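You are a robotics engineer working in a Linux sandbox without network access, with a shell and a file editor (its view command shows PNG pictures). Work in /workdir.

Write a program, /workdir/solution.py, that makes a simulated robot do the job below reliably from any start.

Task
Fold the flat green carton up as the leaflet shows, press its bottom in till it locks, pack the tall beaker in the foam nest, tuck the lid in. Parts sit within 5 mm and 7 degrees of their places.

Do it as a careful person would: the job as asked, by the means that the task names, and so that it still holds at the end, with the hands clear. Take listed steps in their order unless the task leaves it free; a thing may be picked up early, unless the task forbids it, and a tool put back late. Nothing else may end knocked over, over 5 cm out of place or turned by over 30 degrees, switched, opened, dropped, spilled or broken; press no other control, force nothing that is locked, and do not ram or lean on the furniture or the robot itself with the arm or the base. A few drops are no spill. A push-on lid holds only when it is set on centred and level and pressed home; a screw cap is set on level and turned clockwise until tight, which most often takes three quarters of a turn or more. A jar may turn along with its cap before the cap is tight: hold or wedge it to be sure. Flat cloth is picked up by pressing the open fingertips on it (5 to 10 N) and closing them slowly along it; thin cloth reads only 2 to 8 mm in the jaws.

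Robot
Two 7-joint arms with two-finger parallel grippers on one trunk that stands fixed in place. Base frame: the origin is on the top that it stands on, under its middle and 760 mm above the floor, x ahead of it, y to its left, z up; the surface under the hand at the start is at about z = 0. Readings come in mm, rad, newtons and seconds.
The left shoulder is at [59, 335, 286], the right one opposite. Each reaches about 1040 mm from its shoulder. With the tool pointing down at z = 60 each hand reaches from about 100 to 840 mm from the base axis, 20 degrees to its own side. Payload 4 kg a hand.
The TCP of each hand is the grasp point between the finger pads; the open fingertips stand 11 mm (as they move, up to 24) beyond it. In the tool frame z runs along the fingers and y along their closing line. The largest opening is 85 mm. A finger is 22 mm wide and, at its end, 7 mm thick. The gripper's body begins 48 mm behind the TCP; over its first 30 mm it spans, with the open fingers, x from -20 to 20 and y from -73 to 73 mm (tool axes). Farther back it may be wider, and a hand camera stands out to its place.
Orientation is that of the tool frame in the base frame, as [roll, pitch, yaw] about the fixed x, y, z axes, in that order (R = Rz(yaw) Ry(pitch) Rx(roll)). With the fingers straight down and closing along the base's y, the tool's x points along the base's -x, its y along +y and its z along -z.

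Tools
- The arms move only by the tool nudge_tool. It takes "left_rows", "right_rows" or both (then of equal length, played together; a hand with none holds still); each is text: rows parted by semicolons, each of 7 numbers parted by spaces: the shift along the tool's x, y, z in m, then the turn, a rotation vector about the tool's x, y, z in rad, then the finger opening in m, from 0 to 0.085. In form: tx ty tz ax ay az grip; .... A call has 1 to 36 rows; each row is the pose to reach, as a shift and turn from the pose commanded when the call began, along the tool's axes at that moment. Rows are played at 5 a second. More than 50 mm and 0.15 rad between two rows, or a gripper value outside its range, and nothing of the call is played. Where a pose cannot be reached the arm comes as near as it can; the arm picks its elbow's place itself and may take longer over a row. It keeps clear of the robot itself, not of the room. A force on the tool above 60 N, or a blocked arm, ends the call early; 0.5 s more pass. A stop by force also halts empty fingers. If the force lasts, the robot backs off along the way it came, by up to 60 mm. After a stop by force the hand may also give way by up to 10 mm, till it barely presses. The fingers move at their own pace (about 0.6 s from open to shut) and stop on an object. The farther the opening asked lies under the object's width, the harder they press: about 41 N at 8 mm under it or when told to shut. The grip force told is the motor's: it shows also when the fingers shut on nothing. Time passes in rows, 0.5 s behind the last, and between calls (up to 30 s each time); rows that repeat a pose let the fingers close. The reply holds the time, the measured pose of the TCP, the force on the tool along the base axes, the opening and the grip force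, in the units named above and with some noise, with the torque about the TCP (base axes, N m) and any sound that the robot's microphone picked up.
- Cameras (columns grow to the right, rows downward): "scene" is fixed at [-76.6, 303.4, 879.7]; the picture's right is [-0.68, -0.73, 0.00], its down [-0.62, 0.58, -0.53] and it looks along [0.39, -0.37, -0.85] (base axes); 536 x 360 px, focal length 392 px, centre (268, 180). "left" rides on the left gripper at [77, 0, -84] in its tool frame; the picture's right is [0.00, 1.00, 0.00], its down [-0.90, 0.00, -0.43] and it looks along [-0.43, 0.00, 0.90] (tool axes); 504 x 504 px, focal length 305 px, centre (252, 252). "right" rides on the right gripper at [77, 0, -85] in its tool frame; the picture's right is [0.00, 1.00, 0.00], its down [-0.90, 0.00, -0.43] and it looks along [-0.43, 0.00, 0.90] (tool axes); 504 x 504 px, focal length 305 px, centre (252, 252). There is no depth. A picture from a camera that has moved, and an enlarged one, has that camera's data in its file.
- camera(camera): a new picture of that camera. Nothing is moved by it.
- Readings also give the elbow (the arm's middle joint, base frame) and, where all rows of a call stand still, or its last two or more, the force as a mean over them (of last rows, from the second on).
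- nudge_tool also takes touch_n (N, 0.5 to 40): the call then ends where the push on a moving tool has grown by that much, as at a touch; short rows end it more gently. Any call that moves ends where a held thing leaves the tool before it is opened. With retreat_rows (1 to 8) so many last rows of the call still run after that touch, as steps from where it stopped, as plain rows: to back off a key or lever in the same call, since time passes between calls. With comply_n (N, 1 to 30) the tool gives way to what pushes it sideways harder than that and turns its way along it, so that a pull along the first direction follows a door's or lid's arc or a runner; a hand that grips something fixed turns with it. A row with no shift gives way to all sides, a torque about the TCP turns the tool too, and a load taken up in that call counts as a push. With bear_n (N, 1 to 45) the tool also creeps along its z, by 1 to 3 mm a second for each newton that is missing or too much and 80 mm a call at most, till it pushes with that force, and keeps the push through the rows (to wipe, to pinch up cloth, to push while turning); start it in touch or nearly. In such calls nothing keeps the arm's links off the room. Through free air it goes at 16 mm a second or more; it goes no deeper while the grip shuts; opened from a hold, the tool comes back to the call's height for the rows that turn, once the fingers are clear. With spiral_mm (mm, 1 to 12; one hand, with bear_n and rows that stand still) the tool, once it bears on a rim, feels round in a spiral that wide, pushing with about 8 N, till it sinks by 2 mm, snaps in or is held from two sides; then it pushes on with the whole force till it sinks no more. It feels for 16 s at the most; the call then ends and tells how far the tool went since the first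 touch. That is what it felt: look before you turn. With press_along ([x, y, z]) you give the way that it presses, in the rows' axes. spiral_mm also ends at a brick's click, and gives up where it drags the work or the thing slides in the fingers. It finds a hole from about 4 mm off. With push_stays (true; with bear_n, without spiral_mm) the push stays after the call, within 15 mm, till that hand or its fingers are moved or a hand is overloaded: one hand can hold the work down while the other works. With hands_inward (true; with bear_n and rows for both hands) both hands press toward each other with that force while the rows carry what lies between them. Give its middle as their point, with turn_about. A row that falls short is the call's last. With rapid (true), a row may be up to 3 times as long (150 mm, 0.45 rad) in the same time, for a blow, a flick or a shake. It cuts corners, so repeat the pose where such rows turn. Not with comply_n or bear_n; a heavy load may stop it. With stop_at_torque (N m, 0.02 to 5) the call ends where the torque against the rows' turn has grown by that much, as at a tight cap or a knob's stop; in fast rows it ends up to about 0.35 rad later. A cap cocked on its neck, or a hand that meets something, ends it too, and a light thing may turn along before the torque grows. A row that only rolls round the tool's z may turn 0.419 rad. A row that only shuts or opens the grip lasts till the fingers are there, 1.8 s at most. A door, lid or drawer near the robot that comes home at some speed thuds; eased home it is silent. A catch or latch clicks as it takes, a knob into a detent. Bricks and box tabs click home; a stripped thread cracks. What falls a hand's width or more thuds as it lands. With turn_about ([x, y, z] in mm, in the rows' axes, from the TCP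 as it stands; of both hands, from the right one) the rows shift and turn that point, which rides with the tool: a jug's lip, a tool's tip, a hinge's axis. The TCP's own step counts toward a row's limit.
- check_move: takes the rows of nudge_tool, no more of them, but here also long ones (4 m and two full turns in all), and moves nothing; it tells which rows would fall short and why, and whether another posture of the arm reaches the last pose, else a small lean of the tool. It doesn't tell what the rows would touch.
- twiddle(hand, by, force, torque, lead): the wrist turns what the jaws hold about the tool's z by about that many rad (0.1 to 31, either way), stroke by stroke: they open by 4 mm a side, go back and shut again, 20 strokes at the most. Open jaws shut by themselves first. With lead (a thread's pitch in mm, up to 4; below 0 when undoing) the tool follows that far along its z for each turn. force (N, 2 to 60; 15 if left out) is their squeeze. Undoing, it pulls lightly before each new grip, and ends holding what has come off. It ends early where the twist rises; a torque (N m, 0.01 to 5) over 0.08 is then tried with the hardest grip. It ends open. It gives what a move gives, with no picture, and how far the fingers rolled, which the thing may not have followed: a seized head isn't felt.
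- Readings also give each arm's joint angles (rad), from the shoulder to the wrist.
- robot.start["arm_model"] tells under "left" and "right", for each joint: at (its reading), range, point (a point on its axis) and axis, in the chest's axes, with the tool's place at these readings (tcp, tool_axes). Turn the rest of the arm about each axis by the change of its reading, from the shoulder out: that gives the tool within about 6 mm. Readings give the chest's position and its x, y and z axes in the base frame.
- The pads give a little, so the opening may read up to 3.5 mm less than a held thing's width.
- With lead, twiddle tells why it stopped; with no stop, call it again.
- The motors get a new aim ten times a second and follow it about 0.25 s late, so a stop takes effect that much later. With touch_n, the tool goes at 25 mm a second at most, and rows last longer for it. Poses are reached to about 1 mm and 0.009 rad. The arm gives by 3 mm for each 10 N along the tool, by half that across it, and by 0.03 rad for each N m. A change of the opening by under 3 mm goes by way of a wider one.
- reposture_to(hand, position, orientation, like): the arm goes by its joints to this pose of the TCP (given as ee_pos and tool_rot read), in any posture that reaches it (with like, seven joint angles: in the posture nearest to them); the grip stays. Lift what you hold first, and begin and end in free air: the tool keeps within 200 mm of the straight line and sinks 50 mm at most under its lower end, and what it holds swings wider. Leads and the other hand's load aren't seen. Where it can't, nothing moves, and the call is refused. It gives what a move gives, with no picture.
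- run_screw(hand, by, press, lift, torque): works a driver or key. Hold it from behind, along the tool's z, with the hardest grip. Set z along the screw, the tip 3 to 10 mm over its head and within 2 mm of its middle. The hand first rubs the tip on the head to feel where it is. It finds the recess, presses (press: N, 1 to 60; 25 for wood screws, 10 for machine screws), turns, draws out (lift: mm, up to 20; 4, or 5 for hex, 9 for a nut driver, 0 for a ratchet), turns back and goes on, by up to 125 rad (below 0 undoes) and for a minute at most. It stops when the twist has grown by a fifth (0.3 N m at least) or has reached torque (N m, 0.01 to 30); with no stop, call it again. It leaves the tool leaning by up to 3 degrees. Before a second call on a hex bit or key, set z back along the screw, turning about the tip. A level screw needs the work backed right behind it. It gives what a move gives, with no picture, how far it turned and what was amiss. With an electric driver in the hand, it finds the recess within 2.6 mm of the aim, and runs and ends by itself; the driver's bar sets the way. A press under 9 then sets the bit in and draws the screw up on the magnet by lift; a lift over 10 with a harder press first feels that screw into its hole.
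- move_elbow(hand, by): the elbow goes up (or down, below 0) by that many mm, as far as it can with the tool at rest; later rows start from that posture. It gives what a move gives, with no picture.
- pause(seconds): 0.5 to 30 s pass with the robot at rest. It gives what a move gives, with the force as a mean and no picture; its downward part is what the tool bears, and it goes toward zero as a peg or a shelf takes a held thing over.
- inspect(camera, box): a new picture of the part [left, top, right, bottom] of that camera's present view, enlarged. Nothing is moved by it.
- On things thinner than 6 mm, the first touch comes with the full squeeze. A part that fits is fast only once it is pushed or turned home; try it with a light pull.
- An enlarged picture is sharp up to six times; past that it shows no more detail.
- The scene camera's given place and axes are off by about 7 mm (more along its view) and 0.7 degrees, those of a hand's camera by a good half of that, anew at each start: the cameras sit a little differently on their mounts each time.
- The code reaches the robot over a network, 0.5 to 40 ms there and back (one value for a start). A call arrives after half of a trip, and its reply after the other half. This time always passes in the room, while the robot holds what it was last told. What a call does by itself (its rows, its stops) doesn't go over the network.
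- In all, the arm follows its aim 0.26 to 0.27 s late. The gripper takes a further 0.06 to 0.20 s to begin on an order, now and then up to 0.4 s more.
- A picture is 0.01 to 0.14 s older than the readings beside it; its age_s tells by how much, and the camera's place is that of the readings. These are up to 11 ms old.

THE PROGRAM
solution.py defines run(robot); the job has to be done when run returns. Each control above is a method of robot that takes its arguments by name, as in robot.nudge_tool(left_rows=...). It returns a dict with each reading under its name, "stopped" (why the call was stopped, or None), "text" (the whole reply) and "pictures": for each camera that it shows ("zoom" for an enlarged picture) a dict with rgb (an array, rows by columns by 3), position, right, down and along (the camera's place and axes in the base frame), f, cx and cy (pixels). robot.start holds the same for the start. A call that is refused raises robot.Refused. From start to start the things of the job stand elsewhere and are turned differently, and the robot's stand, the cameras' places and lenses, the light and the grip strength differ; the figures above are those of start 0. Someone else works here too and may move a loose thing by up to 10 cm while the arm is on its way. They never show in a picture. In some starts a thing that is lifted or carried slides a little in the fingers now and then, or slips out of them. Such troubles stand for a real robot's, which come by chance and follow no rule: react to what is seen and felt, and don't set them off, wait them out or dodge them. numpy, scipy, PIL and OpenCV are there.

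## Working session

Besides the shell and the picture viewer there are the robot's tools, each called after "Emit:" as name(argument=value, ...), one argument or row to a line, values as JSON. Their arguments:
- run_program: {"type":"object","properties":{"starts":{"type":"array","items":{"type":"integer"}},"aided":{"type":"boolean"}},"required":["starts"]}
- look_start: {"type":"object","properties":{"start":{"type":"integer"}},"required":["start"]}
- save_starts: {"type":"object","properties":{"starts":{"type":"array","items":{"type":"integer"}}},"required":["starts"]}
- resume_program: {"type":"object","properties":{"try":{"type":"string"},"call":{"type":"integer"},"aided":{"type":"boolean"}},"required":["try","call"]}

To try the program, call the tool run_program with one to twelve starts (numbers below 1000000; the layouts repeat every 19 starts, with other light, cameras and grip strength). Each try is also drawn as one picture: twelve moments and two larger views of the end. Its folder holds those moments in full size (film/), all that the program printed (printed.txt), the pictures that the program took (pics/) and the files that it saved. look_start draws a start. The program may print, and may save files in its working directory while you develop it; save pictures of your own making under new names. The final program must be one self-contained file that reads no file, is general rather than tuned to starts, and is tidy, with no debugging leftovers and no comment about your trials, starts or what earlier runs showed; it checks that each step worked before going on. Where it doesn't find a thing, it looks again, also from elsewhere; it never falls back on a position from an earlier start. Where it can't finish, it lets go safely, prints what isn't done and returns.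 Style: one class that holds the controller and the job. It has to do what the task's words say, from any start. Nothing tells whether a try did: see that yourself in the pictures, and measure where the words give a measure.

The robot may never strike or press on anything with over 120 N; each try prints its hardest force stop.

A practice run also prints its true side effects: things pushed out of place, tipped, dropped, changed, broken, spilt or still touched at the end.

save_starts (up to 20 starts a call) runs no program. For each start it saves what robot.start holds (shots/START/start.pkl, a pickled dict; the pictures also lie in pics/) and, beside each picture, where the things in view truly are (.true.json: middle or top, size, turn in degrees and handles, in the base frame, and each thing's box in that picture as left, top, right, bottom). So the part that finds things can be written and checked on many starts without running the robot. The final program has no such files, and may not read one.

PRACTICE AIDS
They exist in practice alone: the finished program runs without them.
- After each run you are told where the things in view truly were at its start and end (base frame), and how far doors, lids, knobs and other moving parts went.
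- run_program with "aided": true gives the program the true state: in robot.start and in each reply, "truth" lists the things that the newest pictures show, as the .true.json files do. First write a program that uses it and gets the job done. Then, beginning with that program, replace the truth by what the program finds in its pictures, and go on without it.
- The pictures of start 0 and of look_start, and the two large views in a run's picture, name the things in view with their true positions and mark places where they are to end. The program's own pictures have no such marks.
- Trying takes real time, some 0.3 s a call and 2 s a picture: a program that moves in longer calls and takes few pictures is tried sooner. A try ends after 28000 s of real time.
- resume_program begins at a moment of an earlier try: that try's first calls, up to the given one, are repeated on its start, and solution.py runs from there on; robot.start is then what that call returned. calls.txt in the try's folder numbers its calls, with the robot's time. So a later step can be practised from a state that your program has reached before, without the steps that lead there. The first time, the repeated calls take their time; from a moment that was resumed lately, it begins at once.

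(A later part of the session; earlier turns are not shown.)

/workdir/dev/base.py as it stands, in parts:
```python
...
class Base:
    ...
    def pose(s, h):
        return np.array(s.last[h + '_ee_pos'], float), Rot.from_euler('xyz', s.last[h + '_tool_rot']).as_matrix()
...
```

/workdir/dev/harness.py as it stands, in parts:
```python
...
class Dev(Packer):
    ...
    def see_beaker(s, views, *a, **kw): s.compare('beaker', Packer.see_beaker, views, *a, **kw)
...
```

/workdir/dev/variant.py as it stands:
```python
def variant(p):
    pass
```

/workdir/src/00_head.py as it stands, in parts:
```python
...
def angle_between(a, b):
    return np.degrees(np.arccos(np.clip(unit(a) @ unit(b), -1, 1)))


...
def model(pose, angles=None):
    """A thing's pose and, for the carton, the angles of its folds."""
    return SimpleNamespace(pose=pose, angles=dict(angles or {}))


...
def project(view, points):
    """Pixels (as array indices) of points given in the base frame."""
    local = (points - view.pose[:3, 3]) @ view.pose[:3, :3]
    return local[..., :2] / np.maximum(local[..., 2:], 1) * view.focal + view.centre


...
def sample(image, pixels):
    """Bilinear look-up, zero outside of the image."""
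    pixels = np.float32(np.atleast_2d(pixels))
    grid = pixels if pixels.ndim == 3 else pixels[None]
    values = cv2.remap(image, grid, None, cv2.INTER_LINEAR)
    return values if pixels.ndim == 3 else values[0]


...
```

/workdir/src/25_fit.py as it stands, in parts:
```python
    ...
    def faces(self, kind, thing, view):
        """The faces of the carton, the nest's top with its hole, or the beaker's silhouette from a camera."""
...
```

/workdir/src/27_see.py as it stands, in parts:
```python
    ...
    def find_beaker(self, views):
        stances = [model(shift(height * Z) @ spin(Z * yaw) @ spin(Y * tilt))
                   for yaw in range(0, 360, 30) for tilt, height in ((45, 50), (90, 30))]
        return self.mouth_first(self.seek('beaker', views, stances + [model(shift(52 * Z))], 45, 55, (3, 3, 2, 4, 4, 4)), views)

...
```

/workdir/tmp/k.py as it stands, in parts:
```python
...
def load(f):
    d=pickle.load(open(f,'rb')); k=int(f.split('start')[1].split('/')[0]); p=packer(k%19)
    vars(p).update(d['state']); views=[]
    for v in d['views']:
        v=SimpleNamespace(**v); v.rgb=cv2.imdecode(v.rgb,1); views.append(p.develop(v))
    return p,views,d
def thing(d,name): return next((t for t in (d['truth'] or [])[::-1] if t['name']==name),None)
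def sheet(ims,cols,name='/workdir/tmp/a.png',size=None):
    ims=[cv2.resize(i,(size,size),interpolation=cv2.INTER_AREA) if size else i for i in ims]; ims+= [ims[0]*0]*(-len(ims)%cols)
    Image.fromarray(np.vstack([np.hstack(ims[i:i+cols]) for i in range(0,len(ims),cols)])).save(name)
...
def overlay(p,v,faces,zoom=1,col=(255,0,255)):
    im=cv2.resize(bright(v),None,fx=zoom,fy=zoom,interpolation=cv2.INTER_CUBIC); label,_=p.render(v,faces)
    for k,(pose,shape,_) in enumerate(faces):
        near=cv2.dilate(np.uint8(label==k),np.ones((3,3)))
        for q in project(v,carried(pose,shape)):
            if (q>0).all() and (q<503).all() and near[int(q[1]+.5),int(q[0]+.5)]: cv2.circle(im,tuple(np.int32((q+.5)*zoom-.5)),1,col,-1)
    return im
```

View /workdir/tmp/a.png

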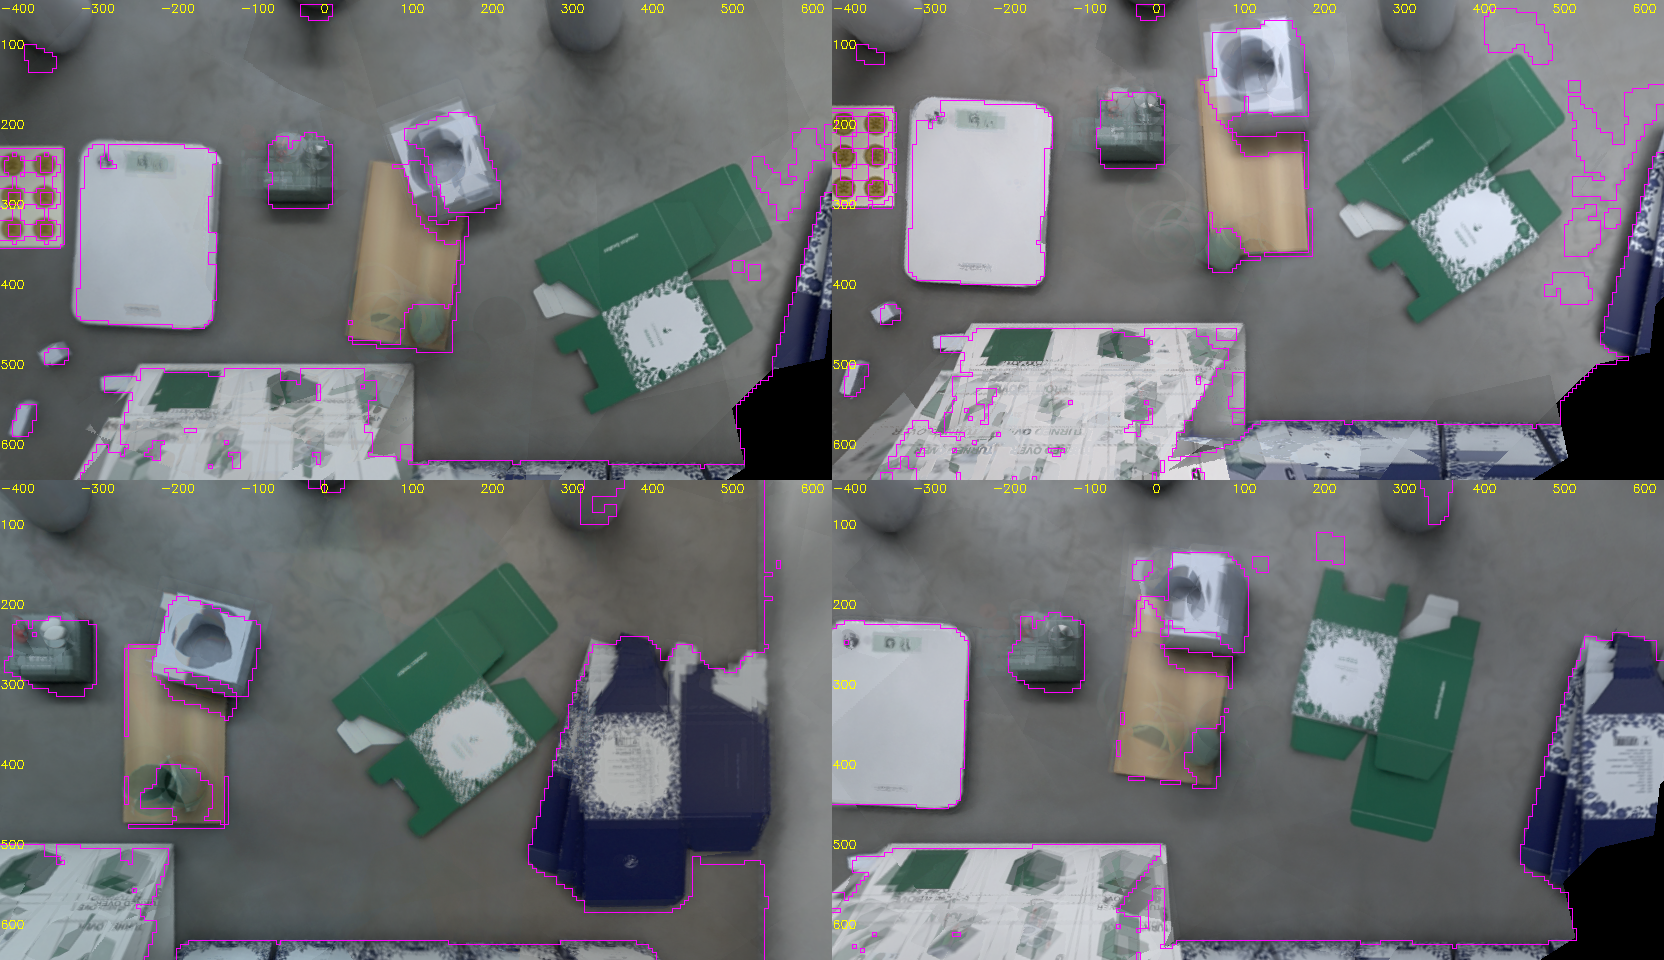

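```bash
cd /workdir && cat > tmp/bv.py <<'E'
exec(open('/workdir/tmp/k.py').read())
ims=[]
for f in sys.argv[1:]:
    p,vs,d=load(glob.glob('runs/%s_start%s/see_%03d_[tb]*.pkl'%(f.split('/')[0],f.split('/')[1],int(f.split('/')[2])))[0]); t=thing(d,'tall beaker')
    b=p.find_beaker(vs) if d['kind']=='things' else (p.see_beaker(vs,**d['kw']),model(p.beaker))[1]
    print(f,b.pose[:3,3]-t['centre'],round(angle_between(b.pose[:3,2],Z)),getattr(b,'support',0))
    for v in vs:
        q=project(v,b.pose[:3,3]); r=int(70*305/np.linalg.norm(v.pose[:3,3]-b.pose[:3,3]))
        if sample(v.clear,q)[0]<.5 and len(vs)>1: continue
        c=np.clip(np.int32(q),r,504-r); cut=np.s_[c[1]-r:c[1]+r,c[0]-r:c[0]+r]
        ims+=[cv2.resize(overlay(p,v,p.faces('beaker',b,v),2)[2*(c[1]-r):2*(c[1]+r),2*(c[0]-r):2*(c[0]+r)],(260,260)),cv2.resize(np.dstack([np.uint8(np.clip(v.green*500+50,0,255))]*3)[cut],(260,260))]
sheet(ims,6)
E
ls runs/040_start2/see*things*; python3 tmp/bv.py 040/2/22 040/2/176 040/2/185
```

```text
runs/040_start2/see_021_things.pklTraceback (most recent call last):
  File "/workdir/tmp/bv.py", line 4, in <module>
    p,vs,d=load(glob.glob('runs/%s_start%s/see_%03d_[tb]*.pkl'%(f.split('/')[0],f.split('/')[1],int(f.split('/')[2])))[0]); t=thing(d,'tall beaker')
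                ~~~~~~~~~~~~~~~~~~~~~~~~~~~~~~~~~~~~~~~~~~~~~~~~~~~~~~~~~~~~~~~~~~~~~~~~~~~~~~~~~~~~~~~~~~~~~~~~~~~~~~^^^
IndexError: list index out of range
```

View /workdir/tmp/a.png

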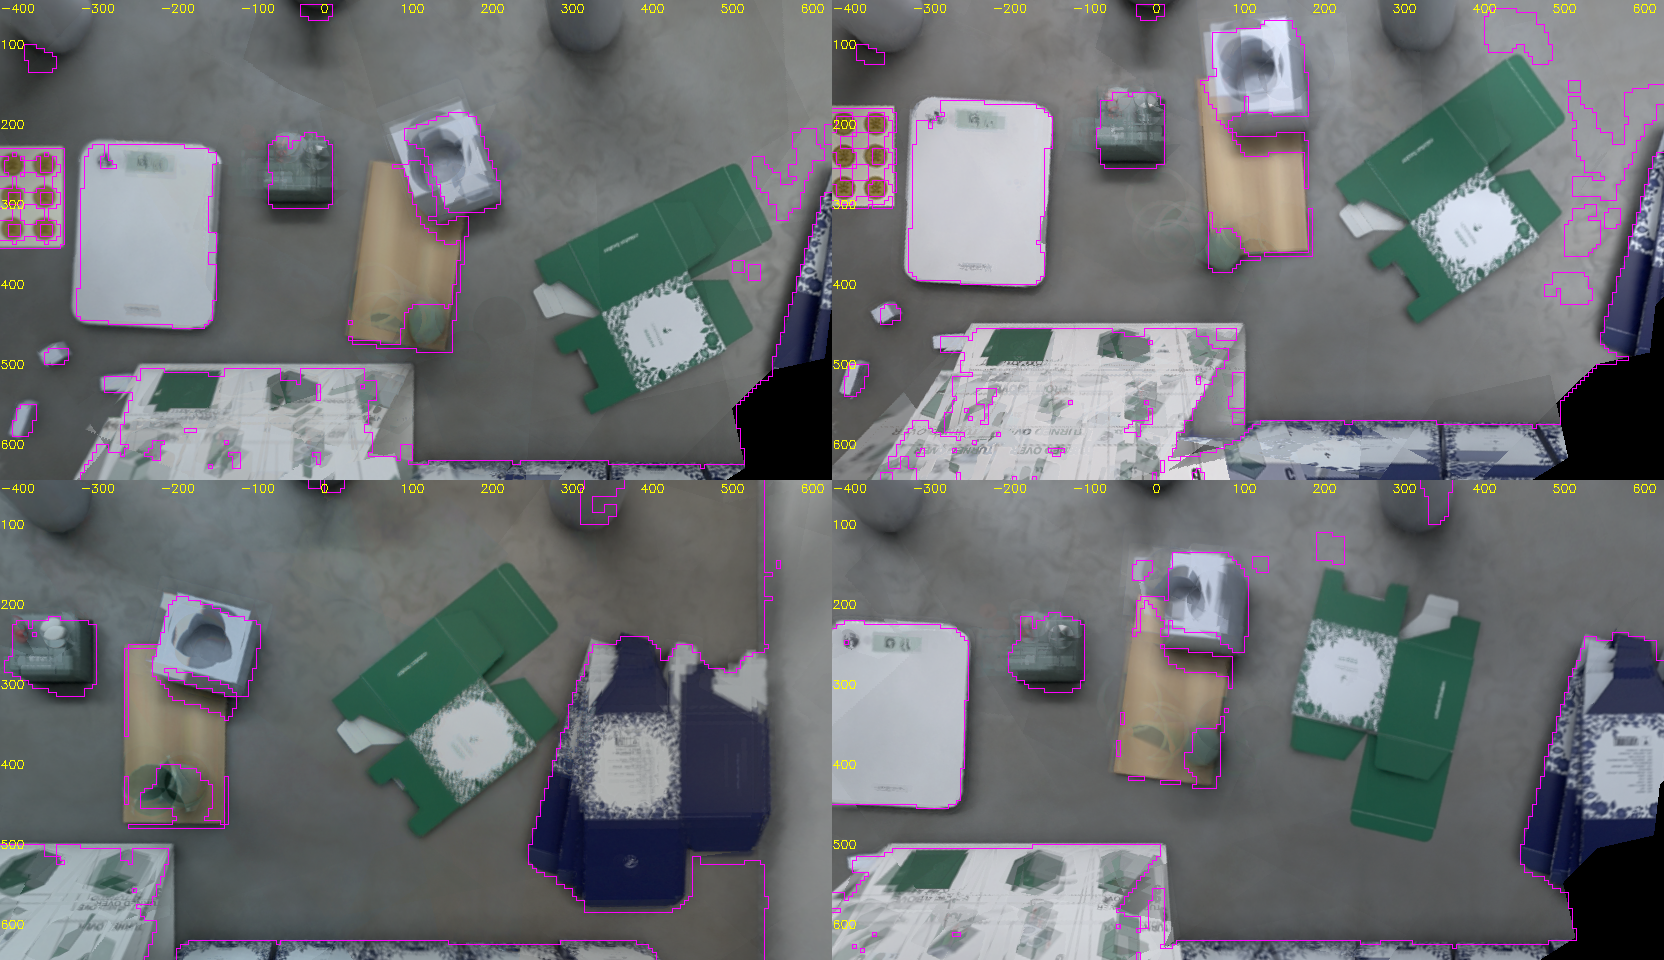

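```bash
cd /workdir && wc -l src/* && cat mk.sh
```

```text
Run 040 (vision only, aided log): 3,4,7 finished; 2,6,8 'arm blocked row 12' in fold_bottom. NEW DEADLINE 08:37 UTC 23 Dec
  171 src/00_head.py
  275 src/10_motion.py
  140 src/20_sight.py
  150 src/25_fit.py
   82 src/27_see.py
  501 src/30_job.py
   61 src/40_run.py
    4 src/99_run.py
 1384 total
#!/bin/bash
# usage: mk.sh dev <most setbacks> [until] [resume pkl] | mk.sh final
cd /workdir
if [ "$1" = final ]; then cat src/[0-9]*.py > solution.py; exit; fi
{ cat src/[0-8]*.py dev/harness.py dev/variant.py; echo "MOST=$2; UNTIL='$3'; RESUME='$4'"; } > solution.py
python3 -m py_compile solution.py && rm -rf __pycache__
```

```bash
cd /workdir && cat src/00_head.py src/10_motion.py
```

```text
"""Folds the green carton, locks its bottom, packs nest and beaker and tucks the lid in.

Lengths are in mm and angles in degrees. A pose is a 4 x 4 matrix in the robot's base frame.
The carton's frame lies in the middle of its printed front wall: x runs across that wall,
y towards the lid and z out of the carton.
"""
import collections
import itertools
from types import SimpleNamespace

import cv2
import numpy as np
from scipy.optimize import least_squares
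from scipy.spatial import ConvexHull
from scipy.spatial.transform import Rotation

X, Y, Z = np.eye(3)
HANDS = ('left', 'right')


def sin(angle):
    return np.sin(np.radians(angle))


def cos(angle):
    return np.cos(np.radians(angle))


def unit(vectors):
    vectors = np.asarray(vectors, float)
    return vectors / (np.linalg.norm(vectors, axis=-1, keepdims=True) + 1e-12)


def heading(vector):
    return np.degrees(np.arctan2(vector[1], vector[0]))


def angle_between(a, b):
    return np.degrees(np.arccos(np.clip(unit(a) @ unit(b), -1, 1)))


def shift(*offset):
    pose = np.eye(4)
    pose[:3, 3] = np.hstack(offset)
    return pose


def spin(vector):
    """The turn by a rotation vector given in degrees."""
    pose = np.eye(4)
    pose[:3, :3] = cv2.Rodrigues(np.radians(np.asarray(vector, float)))[0]
    return pose


def turn_of(pose):
    """The rotation vector of a pose, in degrees."""
    return np.degrees(Rotation.from_matrix(pose[:3, :3]).as_rotvec())


def aimed(z, y):
    """The turn whose z axis is z and whose y axis is nearest to y."""
    z = unit(z)
    y = unit(y - z * np.dot(y, z))
    pose = np.eye(4)
    pose[:3, :3] = np.column_stack([np.cross(y, z), y, z])
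    return pose


def downward(yaw):
    """Fingers straight down, the hand's camera on the side that this heading points to."""
    return spin(Z * yaw) @ aimed(-Z, -Y)


def placed(position, pose):
    pose = pose.copy()
    pose[:3, 3] = position
    return pose


def inverse(pose):
    return np.linalg.inv(pose)


def carried(pose, points):
    return np.asarray(points, float) @ pose[:3, :3].T + pose[:3, 3]


def model(pose, angles=None):
    """A thing's pose and, for the carton, the angles of its folds."""
    return SimpleNamespace(pose=pose, angles=dict(angles or {}))


def tip_reach(opening):
    """How far the fingertips stand beyond the TCP at an opening."""
    return 11 + 57 * (np.cos(np.arcsin(opening / 114 - 0.1045)) - 0.766)


def project(view, points):
    """Pixels (as array indices) of points given in the base frame."""
    local = (points - view.pose[:3, 3]) @ view.pose[:3, :3]
    return local[..., :2] / np.maximum(local[..., 2:], 1) * view.focal + view.centre


def rays(view, pixels):
    flat = (np.asarray(pixels, float) - view.centre) / view.focal
    return np.concatenate([flat, np.ones(flat.shape[:-1] + (1,))], -1) @ view.pose[:3, :3].T


def sample(image, pixels):
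    """Bilinear look-up, zero outside of the image."""
    pixels = np.float32(np.atleast_2d(pixels))
    grid = pixels if pixels.ndim == 3 else pixels[None]
    values = cv2.remap(image, grid, None, cv2.INTER_LINEAR)
    return values if pixels.ndim == 3 else values[0]


def inside(polygon, points):
    """Which points lie in a polygon."""
    x, y = points[..., :1], points[..., 1:2]
    (x0, y0), (x1, y1) = polygon.T, np.roll(polygon, 1, 0).T
    return (((y0 > y) != (y1 > y)) & (x < x0 + (y - y0) * (x1 - x0) / (y1 - y0 + 1e-9))).sum(-1) % 2 == 1


def edge_normals(pixels, along, outward):
    """Unit normals of edges through pixels and along, pointing to the side of outward."""
    normals = unit(along - pixels)[:, ::-1] * [1, -1]
    return normals * np.sign(((outward - pixels) * normals).sum(1, keepdims=True))


def find_edges(image, pixels, normals, reach):
    """Offset along each normal at which the image drops most steeply, and the size of that drop."""
    steps = np.arange(-reach - 2, reach + 2.1, 0.5)
    line = pixels[:, None] + normals[:, None] * steps[:, None]
    along = (normals[:, ::-1] * [1.5, -1.5])[:, None]
    profile = sum(sample(image, line + side * along) for side in (-1, 0, 1)) / 3
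    drop = profile[:, :-6] - profile[:, 6:]
    middle = steps[3:-3]
    best = 1 + (drop * (1 - 0.4 * (middle / (reach + 1)) ** 2))[:, 1:-1].argmax(1)
    slope = profile[:, :-1] - profile[:, 1:]
    near = best[:, None] + np.arange(6)
    weight = np.maximum(np.take_along_axis(slope, near, 1), 0) ** 2 + 1e-12
    offset = (weight * (steps[near] + 0.25)).sum(1) / weight.sum(1)
    return offset, drop[np.arange(len(best)), best]


def outline(*corners):
    """A flat polygon's points, at most 5 mm apart."""
    corners = np.array([(x, y, 0) for x, y in corners], float)
    return np.vstack([np.linspace(a, b, int(np.linalg.norm(b - a) / 5) + 1, endpoint=False)
                      for a, b in zip(corners, np.roll(corners, -1, 0))])


def mirrored(*corners):
    """The outline of which these corners are the right half."""
    return outline(*corners, *((-x, y) for x, y in corners[::-1]))


RING = np.array([(cos(angle), sin(angle), 0) for angle in range(0, 360, 8)])
SHAPES = {
    'front': mirrored((54, -60), (54, 60)),
    'side': mirrored((49, -60), (49, 60)),
    'notched': mirrored((53.6, 0), (53.1, -66.6), (27.2, -66.6), (27.2, -42.9)),
    'hook1': outline((-45.8, 0), (47.4, 0), (46.9, -47.3), (9, -47.3), (9, -29.5)),
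    'tongue': mirrored((52.7, 0), (26.4, -49), (24.9, -64)),
    'dust1': outline((-45.5, 0), (46.3, 0), (27.2, 40.6), (-40.7, 40.6)),
    'lid': mirrored((54, 0), (54, 98.5)),
    'tuck': mirrored((53, 0), (53, 10), (45.5, 18)),
    'nest': mirrored((51.2, -46.5), (51.2, 46.5)),
    'hole': RING * 31,
    'beaker': np.vstack([RING * radius + height * Z for radius, height in ((29, 46), (27.5, -36), (23, -46))])}
SHAPES.update(hook2=SHAPES['hook1'] * [-1, 1, 1], dust2=SHAPES['dust1'] * [-1, 1, 1])


class Setback(Exception):
    """A step did not work; the job looks at what there is and carries on from there."""


class Packer:
    """Controller and job."""

    MOUNT = shift(76.8, 0, -84.6) @ aimed([-0.4298, 0, 0.9029], np.array([-0.9029, 0, -0.4298]))
    CRUISE = 300
    WIDTHS = {'carton': (15, 21, 29), 'nest': (8, 11, 20), 'beaker': (48, 53, 60), 'tipped beaker': (48, 52, 60)}
    PARK = {'left': shift(480, 420, 400) @ downward(20), 'right': shift(380, -400, 400) @ downward(-20)}
    AIR = shift(418, -45, 415) @ spin(Z * 175)
    HULL = np.array([[0, 0, -20, 14], [0, 0, -65, 36], [0, 0, -120, 42], [0, 0, -190, 50], [0, 0, -260, 55],
                     [0, 0, -320, 60], [80, 0, -95, 26]], float)
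    TABLE = np.stack(np.meshgrid(np.arange(40, 640, 5.), np.arange(-400, 640, 5.), 0, indexing='ij'), -1)[:, :, 0]
    FOOTPRINT = np.array([(-152, 178), (-42, 178), (-42, 103), (55, 103), (55, -126), (-126, -126), (-152, -110)], float)

    def __init__(self, robot):
        self.robot = robot
        self.reading = robot.start
        self.arms = robot.start['arm_model']
        self.chest = np.array(robot.start['chest position'], float)
        self.aim = {hand: self.measured(hand) for hand in HANDS}
        self.grip = {hand: 85.0 for hand in HANDS}
        self.correction = {hand: np.eye(4) for hand in HANDS}
        self.table_colour = {}
        self.carton = self.nest = self.beaker = self.free = None
        self.holding = {hand: None for hand in HANDS}
        self.held = np.eye(4)
        self.packed = []
        self.creased = self.finished = False
        self.tries = collections.Counter()

    # ------------------------------------------------------------------ readings and rows

    def measured(self, hand):
        pose = shift(self.reading[hand + '_ee_pos'])
        pose[:3, :3] = Rotation.from_euler('xyz', self.reading[hand + '_tool_rot']).as_matrix()
        return pose

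    def joints(self, hand):
        return np.array(self.reading[hand + '_joint angles'], float)

    def opening(self, hand):
        return self.reading[hand + '_opening']

    def force(self, hand):
        return np.array(self.reading.get(hand + '_mean force', self.reading[hand + '_wrist_force']), float)

    def settle(self, seconds=0.5):
        """Lets the arms come to rest and takes where they are as what they were told."""
        self.reading = self.robot.pause(seconds=seconds)
        for hand in HANDS:
            if np.linalg.norm(self.force(hand)) < 3:
                self.aim[hand] = self.measured(hand)

    @staticmethod
    def between(start, goal, speed, turn):
        """Evenly spaced poses from start (left out) to goal, at most speed mm and turn degrees apart."""
        way, vector = goal[:3, 3] - start[:3, 3], turn_of(inverse(start) @ goal)
        count = max(1, int(np.ceil(max(np.linalg.norm(way) / speed, np.linalg.norm(vector) / turn) - 1e-6)))
        return [shift(way * part) @ start @ spin(vector * part) for part in np.arange(1, count + 1) / count]

    def rows(self, hand, steps, speed, turn):
        """A step is a pose, an opening or a pair of both."""
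        pose, grip, rows = self.aim[hand], self.grip[hand], []
        for step in steps:
            goal, grip = step if isinstance(step, tuple) else (pose, step) if np.isscalar(step) else (step, grip)
            rows += [(stop, grip) for stop in self.between(pose, goal, speed, turn)]
            pose = goal
        return rows

    def play(self, steps, speed=45, turn=8.2, **options):
        """Moves the hands through their steps together. Returns why that was stopped, or None."""
        rows = {hand: self.rows(hand, own, speed, turn) for hand, own in steps.items()}
        count = max(map(len, rows.values()))
        rows = {hand: own + own[-1:] * (count - len(own)) for hand, own in rows.items()}
        while count:
            changes = {hand: [inverse(self.aim[hand]) @ pose for pose, _ in own[:36]] for hand, own in rows.items()}
            size = min(next((k for k, change in enumerate(own) if np.trace(change) < 0.12), len(own))
                       for own in changes.values())
            texts = {hand + '_rows': '; '.join(
                ' '.join('%.5f' % value for value in (*change[:3, 3] / 1000, *np.radians(turn_of(change)), grip / 1000))
                for change, (_, grip) in zip(changes[hand][:size], own)) for hand, own in rows.items()}
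            self.reading = self.robot.nudge_tool(**texts, **options)
            for hand, own in rows.items():
                self.aim[hand], self.grip[hand] = own[size - 1]
                del own[:size]
            count -= size
            why = self.reading['stopped']
            if not why and any(np.linalg.norm((self.measured(h) - self.aim[h])[:3, 3]) > 15 for h in rows):
                why = 'a row fell short'
            if why:
                self.reading = self.robot.pause(seconds=0.5)
                for hand in rows:
                    self.aim[hand] = self.measured(hand)
                    if self.reading[hand + '_finger_force'] < 3:
                        self.grip[hand] = float(np.clip(self.opening(hand), 0, 85))
                return why
        return None

    def move(self, hand, *steps, **options):
        """A move that is meant to run to its end."""
        why = self.play({hand: steps}, **options)
        if why:
            raise Setback('the %s hand was stopped: %s' % (hand, why))

    def feel(self, hand, *steps, limit, speed=5, **options):
        """A slow move that ends at a touch of limit newtons. Tells whether there was one."""
        why = self.play({hand: steps}, speed=speed, touch_n=limit, **options)
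        if why and 'force' not in why:
            raise Setback('the %s hand was stopped: %s' % (hand, why))
        return bool(why)

    def arrive(self, hand, pose, **options):
        """Goes to a pose and takes out what is left of the error there."""
        self.move(hand, pose, pose, **options)
        self.settle()
        self.move(hand, pose)

    # ------------------------------------------------------------------ planning

    def chain(self, hand, joints):
        """The tool's pose and the joints' points and axes."""
        arm, pose, points, axes = self.arms[hand], shift(self.chest), [], []
        for axis, point, zero, angle in zip(arm['axis'], arm['point'], arm['at'], joints):
            points.append(pose[:3, :3] @ point + pose[:3, 3])
            axes.append(pose[:3, :3] @ axis)
            link = spin(np.multiply(axis, np.degrees(angle - zero)))
            link[:3, 3] = point - link[:3, :3] @ point
            pose = pose @ link
        tool = shift(arm['tcp'])
        tool[:3, :3] = np.transpose(arm['tool_axes'])
        return pose @ tool, np.array(points), np.array(axes)

    def joint_step(self, hand, joints, goal, rise=0.0):
        """The least change of the joints towards a pose, raising the elbow too, and the error before it."""
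        tool, points, axes = self.chain(hand, joints)
        error = np.r_[(goal - tool)[:3, 3] / 300, np.radians(turn_of(goal @ inverse(tool)))]
        jacobian = np.vstack([np.cross(axes, tool[:3, 3] - points).T / 300, axes.T])
        solver = jacobian.T @ np.linalg.inv(jacobian @ jacobian.T + 1e-3 * np.eye(6))
        lift = np.r_[np.cross(axes[:3], points[3] - points[:3])[:, 2] / 300 * rise, np.zeros(4)]
        step = solver @ error + lift - solver @ jacobian @ lift
        return step * min(1, 0.4 / (abs(step).max() + 1e-9)), np.linalg.norm(error) * 300

    def margin(self, hand, joints):
        """How far the joints are from their limits, and the elbow from straight, in radians."""
        low, high = np.transpose(self.arms[hand]['range'])
        return min((np.minimum(joints - low, high - joints) * [1, 1, 1, 2.5, 1, 2, 0.5]).min(), joints[3] - 0.3)

    def posture(self, hand, pose):
        """Joints that reach a pose with the elbow up, and their margin (below 0 if none do)."""
        wrist = carried(pose, -309 * Z) - self.shoulder(hand)
        joints = np.array([np.radians(heading(wrist)) * (-1 if hand == 'left' else 1), 0.5, 0, 1.6, 0, 1.2, 0])
        for count in range(36):
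            step, error = self.joint_step(hand, joints, pose, rise=0.6 * (count < 30))
            joints = (joints + step + np.pi) % (2 * np.pi) - np.pi
        return joints, self.margin(hand, joints) - error / 20

    def shoulder(self, hand):
        return self.chest + self.arms[hand]['point'][1]

    def follow(self, hand, joints, poses):
        """The joints after these poses, as the controller would move them, and the least margin on the way."""
        worst = np.inf
        for pose in poses:
            for _ in range(3):
                step, error = self.joint_step(hand, joints, pose)
                joints = joints + step
            worst = min(worst, self.margin(hand, joints) - error / 50)
        return joints, worst

    def raise_elbow(self, hand):
        """Turns the elbow back to the top if it has swung out."""
        _, points, _ = self.chain(hand, self.joints(hand))
        line = unit(points[5] - points[1])
        out, top = (way - line * (way @ line) for way in (points[3] - points[1], Z))
        if angle_between(out, top) > 12:
            self.reading = self.robot.move_elbow(hand=hand, by=300)

    def lifted(self, hand, pose, height, reach=670):
        """A pose raised to a height, or as near to that as the arm's length allows."""
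        wrist = carried(pose, -309 * Z) - self.shoulder(hand)
        spare = np.sqrt(max(0, reach ** 2 - wrist[:2] @ wrist[:2])) - wrist[2]
        return shift(Z * max(0, min(height - pose[2, 3], spare))) @ pose

    def route(self, hand, goal, height, lead):
        """Poses up to a height, across and down to the goal, rolling the way that the wrist can go.

        All but the roll is done within the first part of the way across that lead tells."""
        start = self.aim[hand]
        first, last = self.lifted(hand, start, height), self.lifted(hand, goal, height)
        way, change = (last - first)[:3, 3], inverse(first) @ last
        swing = unit(np.cross(Z, change[:3, 2])) * angle_between(Z, change[:3, 2])
        roll = turn_of(spin(-swing) @ change)[2]
        rise = self.between(start, first, 44, 8) if first[2, 3] > start[2, 3] else []
        descent = self.between(last, goal, 35, 8) if last[2, 3] > goal[2, 3] else []
        best = (-0.03, None)
        for twist in sorted((roll - 360, roll, roll + 360), key=abs):
            count = int(max(np.linalg.norm(way) / 44 / lead, np.hypot(twist, np.linalg.norm(swing) / lead) / 7.5)) + 1
            poses = rise + [shift(way * min(1, part / lead)) @ first @ spin(swing * min(1, part / lead))
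                            @ spin(Z * twist * part) for part in np.arange(1, count + 1) / count] + descent
            best = max(best, (self.follow(hand, self.joints(hand), poses)[1], poses), key=lambda route: route[0])
            if best[0] > 0.06:
                break
        return best[1], first, last

    def travel(self, hand, goal, grip=None, height=CRUISE, lead=1.0):
        """Takes a hand to a pose through the free air above the work."""
        poses, first, last = self.route(hand, goal, height, lead)
        if poses is None:
            self.move(hand, first)
            self.raise_elbow(hand)
            poses, first, last = self.route(hand, goal, height, lead)
        if poses is None:
            self.reading = self.robot.reposture_to(
                hand=hand, position=last[:3, 3].tolist(),
                orientation=Rotation.from_matrix(last[:3, :3]).as_euler('xyz').tolist(),
                like=np.clip(self.posture(hand, last)[0], -3.04, 3.04).tolist())
            self.settle()
            poses = [last, goal]
        self.move(hand, *poses[:-1], (poses[-1], self.grip[hand] if grip is None else grip), turn=8.5)
        self.raise_elbow(hand)

    def clearance(self, pose, opening, ignore=()):
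        """The least gap between a hand at this pose and the table, the room and the things of the job."""
        knuckles = [[0, side * (opening / 3 + 24), -50, 20] for side in (-1, 1)]
        hull = np.vstack([self.HULL, knuckles])
        points, radii = carried(pose, hull[:, :3]), hull[:, 3]
        x, y, z = points.T
        gaps = [z, 570 - y, np.maximum(0.9 * (470 + 0.45 * z - x), z - 285), np.hypot(x, y) - 50]
        for name, (centre, radius, top) in self.obstacles().items():
            if name not in ignore:
                aside = np.hypot(x - centre[0], y - centre[1]) - radius
                gaps.append(np.where((aside > 0) & (z > top), np.hypot(aside, z - top), np.maximum(aside, z - top)))
        return (np.array(gaps) - radii).min()

    def obstacles(self):
        """Upright cylinders round the things of the job: middle, radius and top."""
        found = {}
        if self.nest is not None:
            found['nest'] = (self.nest[:3, 3], 62, self.nest[2, 3] + 26)
        if self.beaker is not None:
            found['beaker'] = (self.beaker[:3, 3], 30, self.beaker[2, 3] + 46)
        if self.carton is not None and self.standing():
            found['box'] = (carried(self.carton.pose, -49.5 * Z), 68, 165)
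            found['lid'] = (carried(self.carton.pose, -99 * Z), 40, 240)
        return found

    def choose(self, hand, options, opening, ignore=(), wanted=0.22):
        """Of (cost, pose, data) the cheapest that the arm reaches, with gaps and joint margins counted in."""
        rated = sorted(((cost + 2 * max(0, 25 - self.clearance(pose, opening, ignore)), pose, data)
                        for cost, pose, data in options if self.in_reach(hand, pose)), key=lambda option: option[0])
        best = None
        for cost, pose, data in rated:
            if best and cost > best[0]:
                break
            margin = self.posture(hand, pose)[1]
            cost += 500 * max(0, wanted - margin)
            if margin > 0.02 and (best is None or cost < best[0]):
                best = (cost, pose, data)
        if best is None:
            raise Setback('the %s arm finds no way to reach there' % hand)
        return best[1:]

    def in_reach(self, hand, pose):
        return 280 < np.linalg.norm(carried(pose, -309 * Z) - self.shoulder(hand)) < 718

    def viewpoint(self, target, along, right, distance, above=14):
        """The tool's pose that shows the target so many degrees above the picture's middle."""
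        along = unit(along)
        camera = shift(target - along * distance) @ aimed(along, np.cross(along, right)) @ spin(-above * X)
        return camera @ inverse(self.MOUNT)
```

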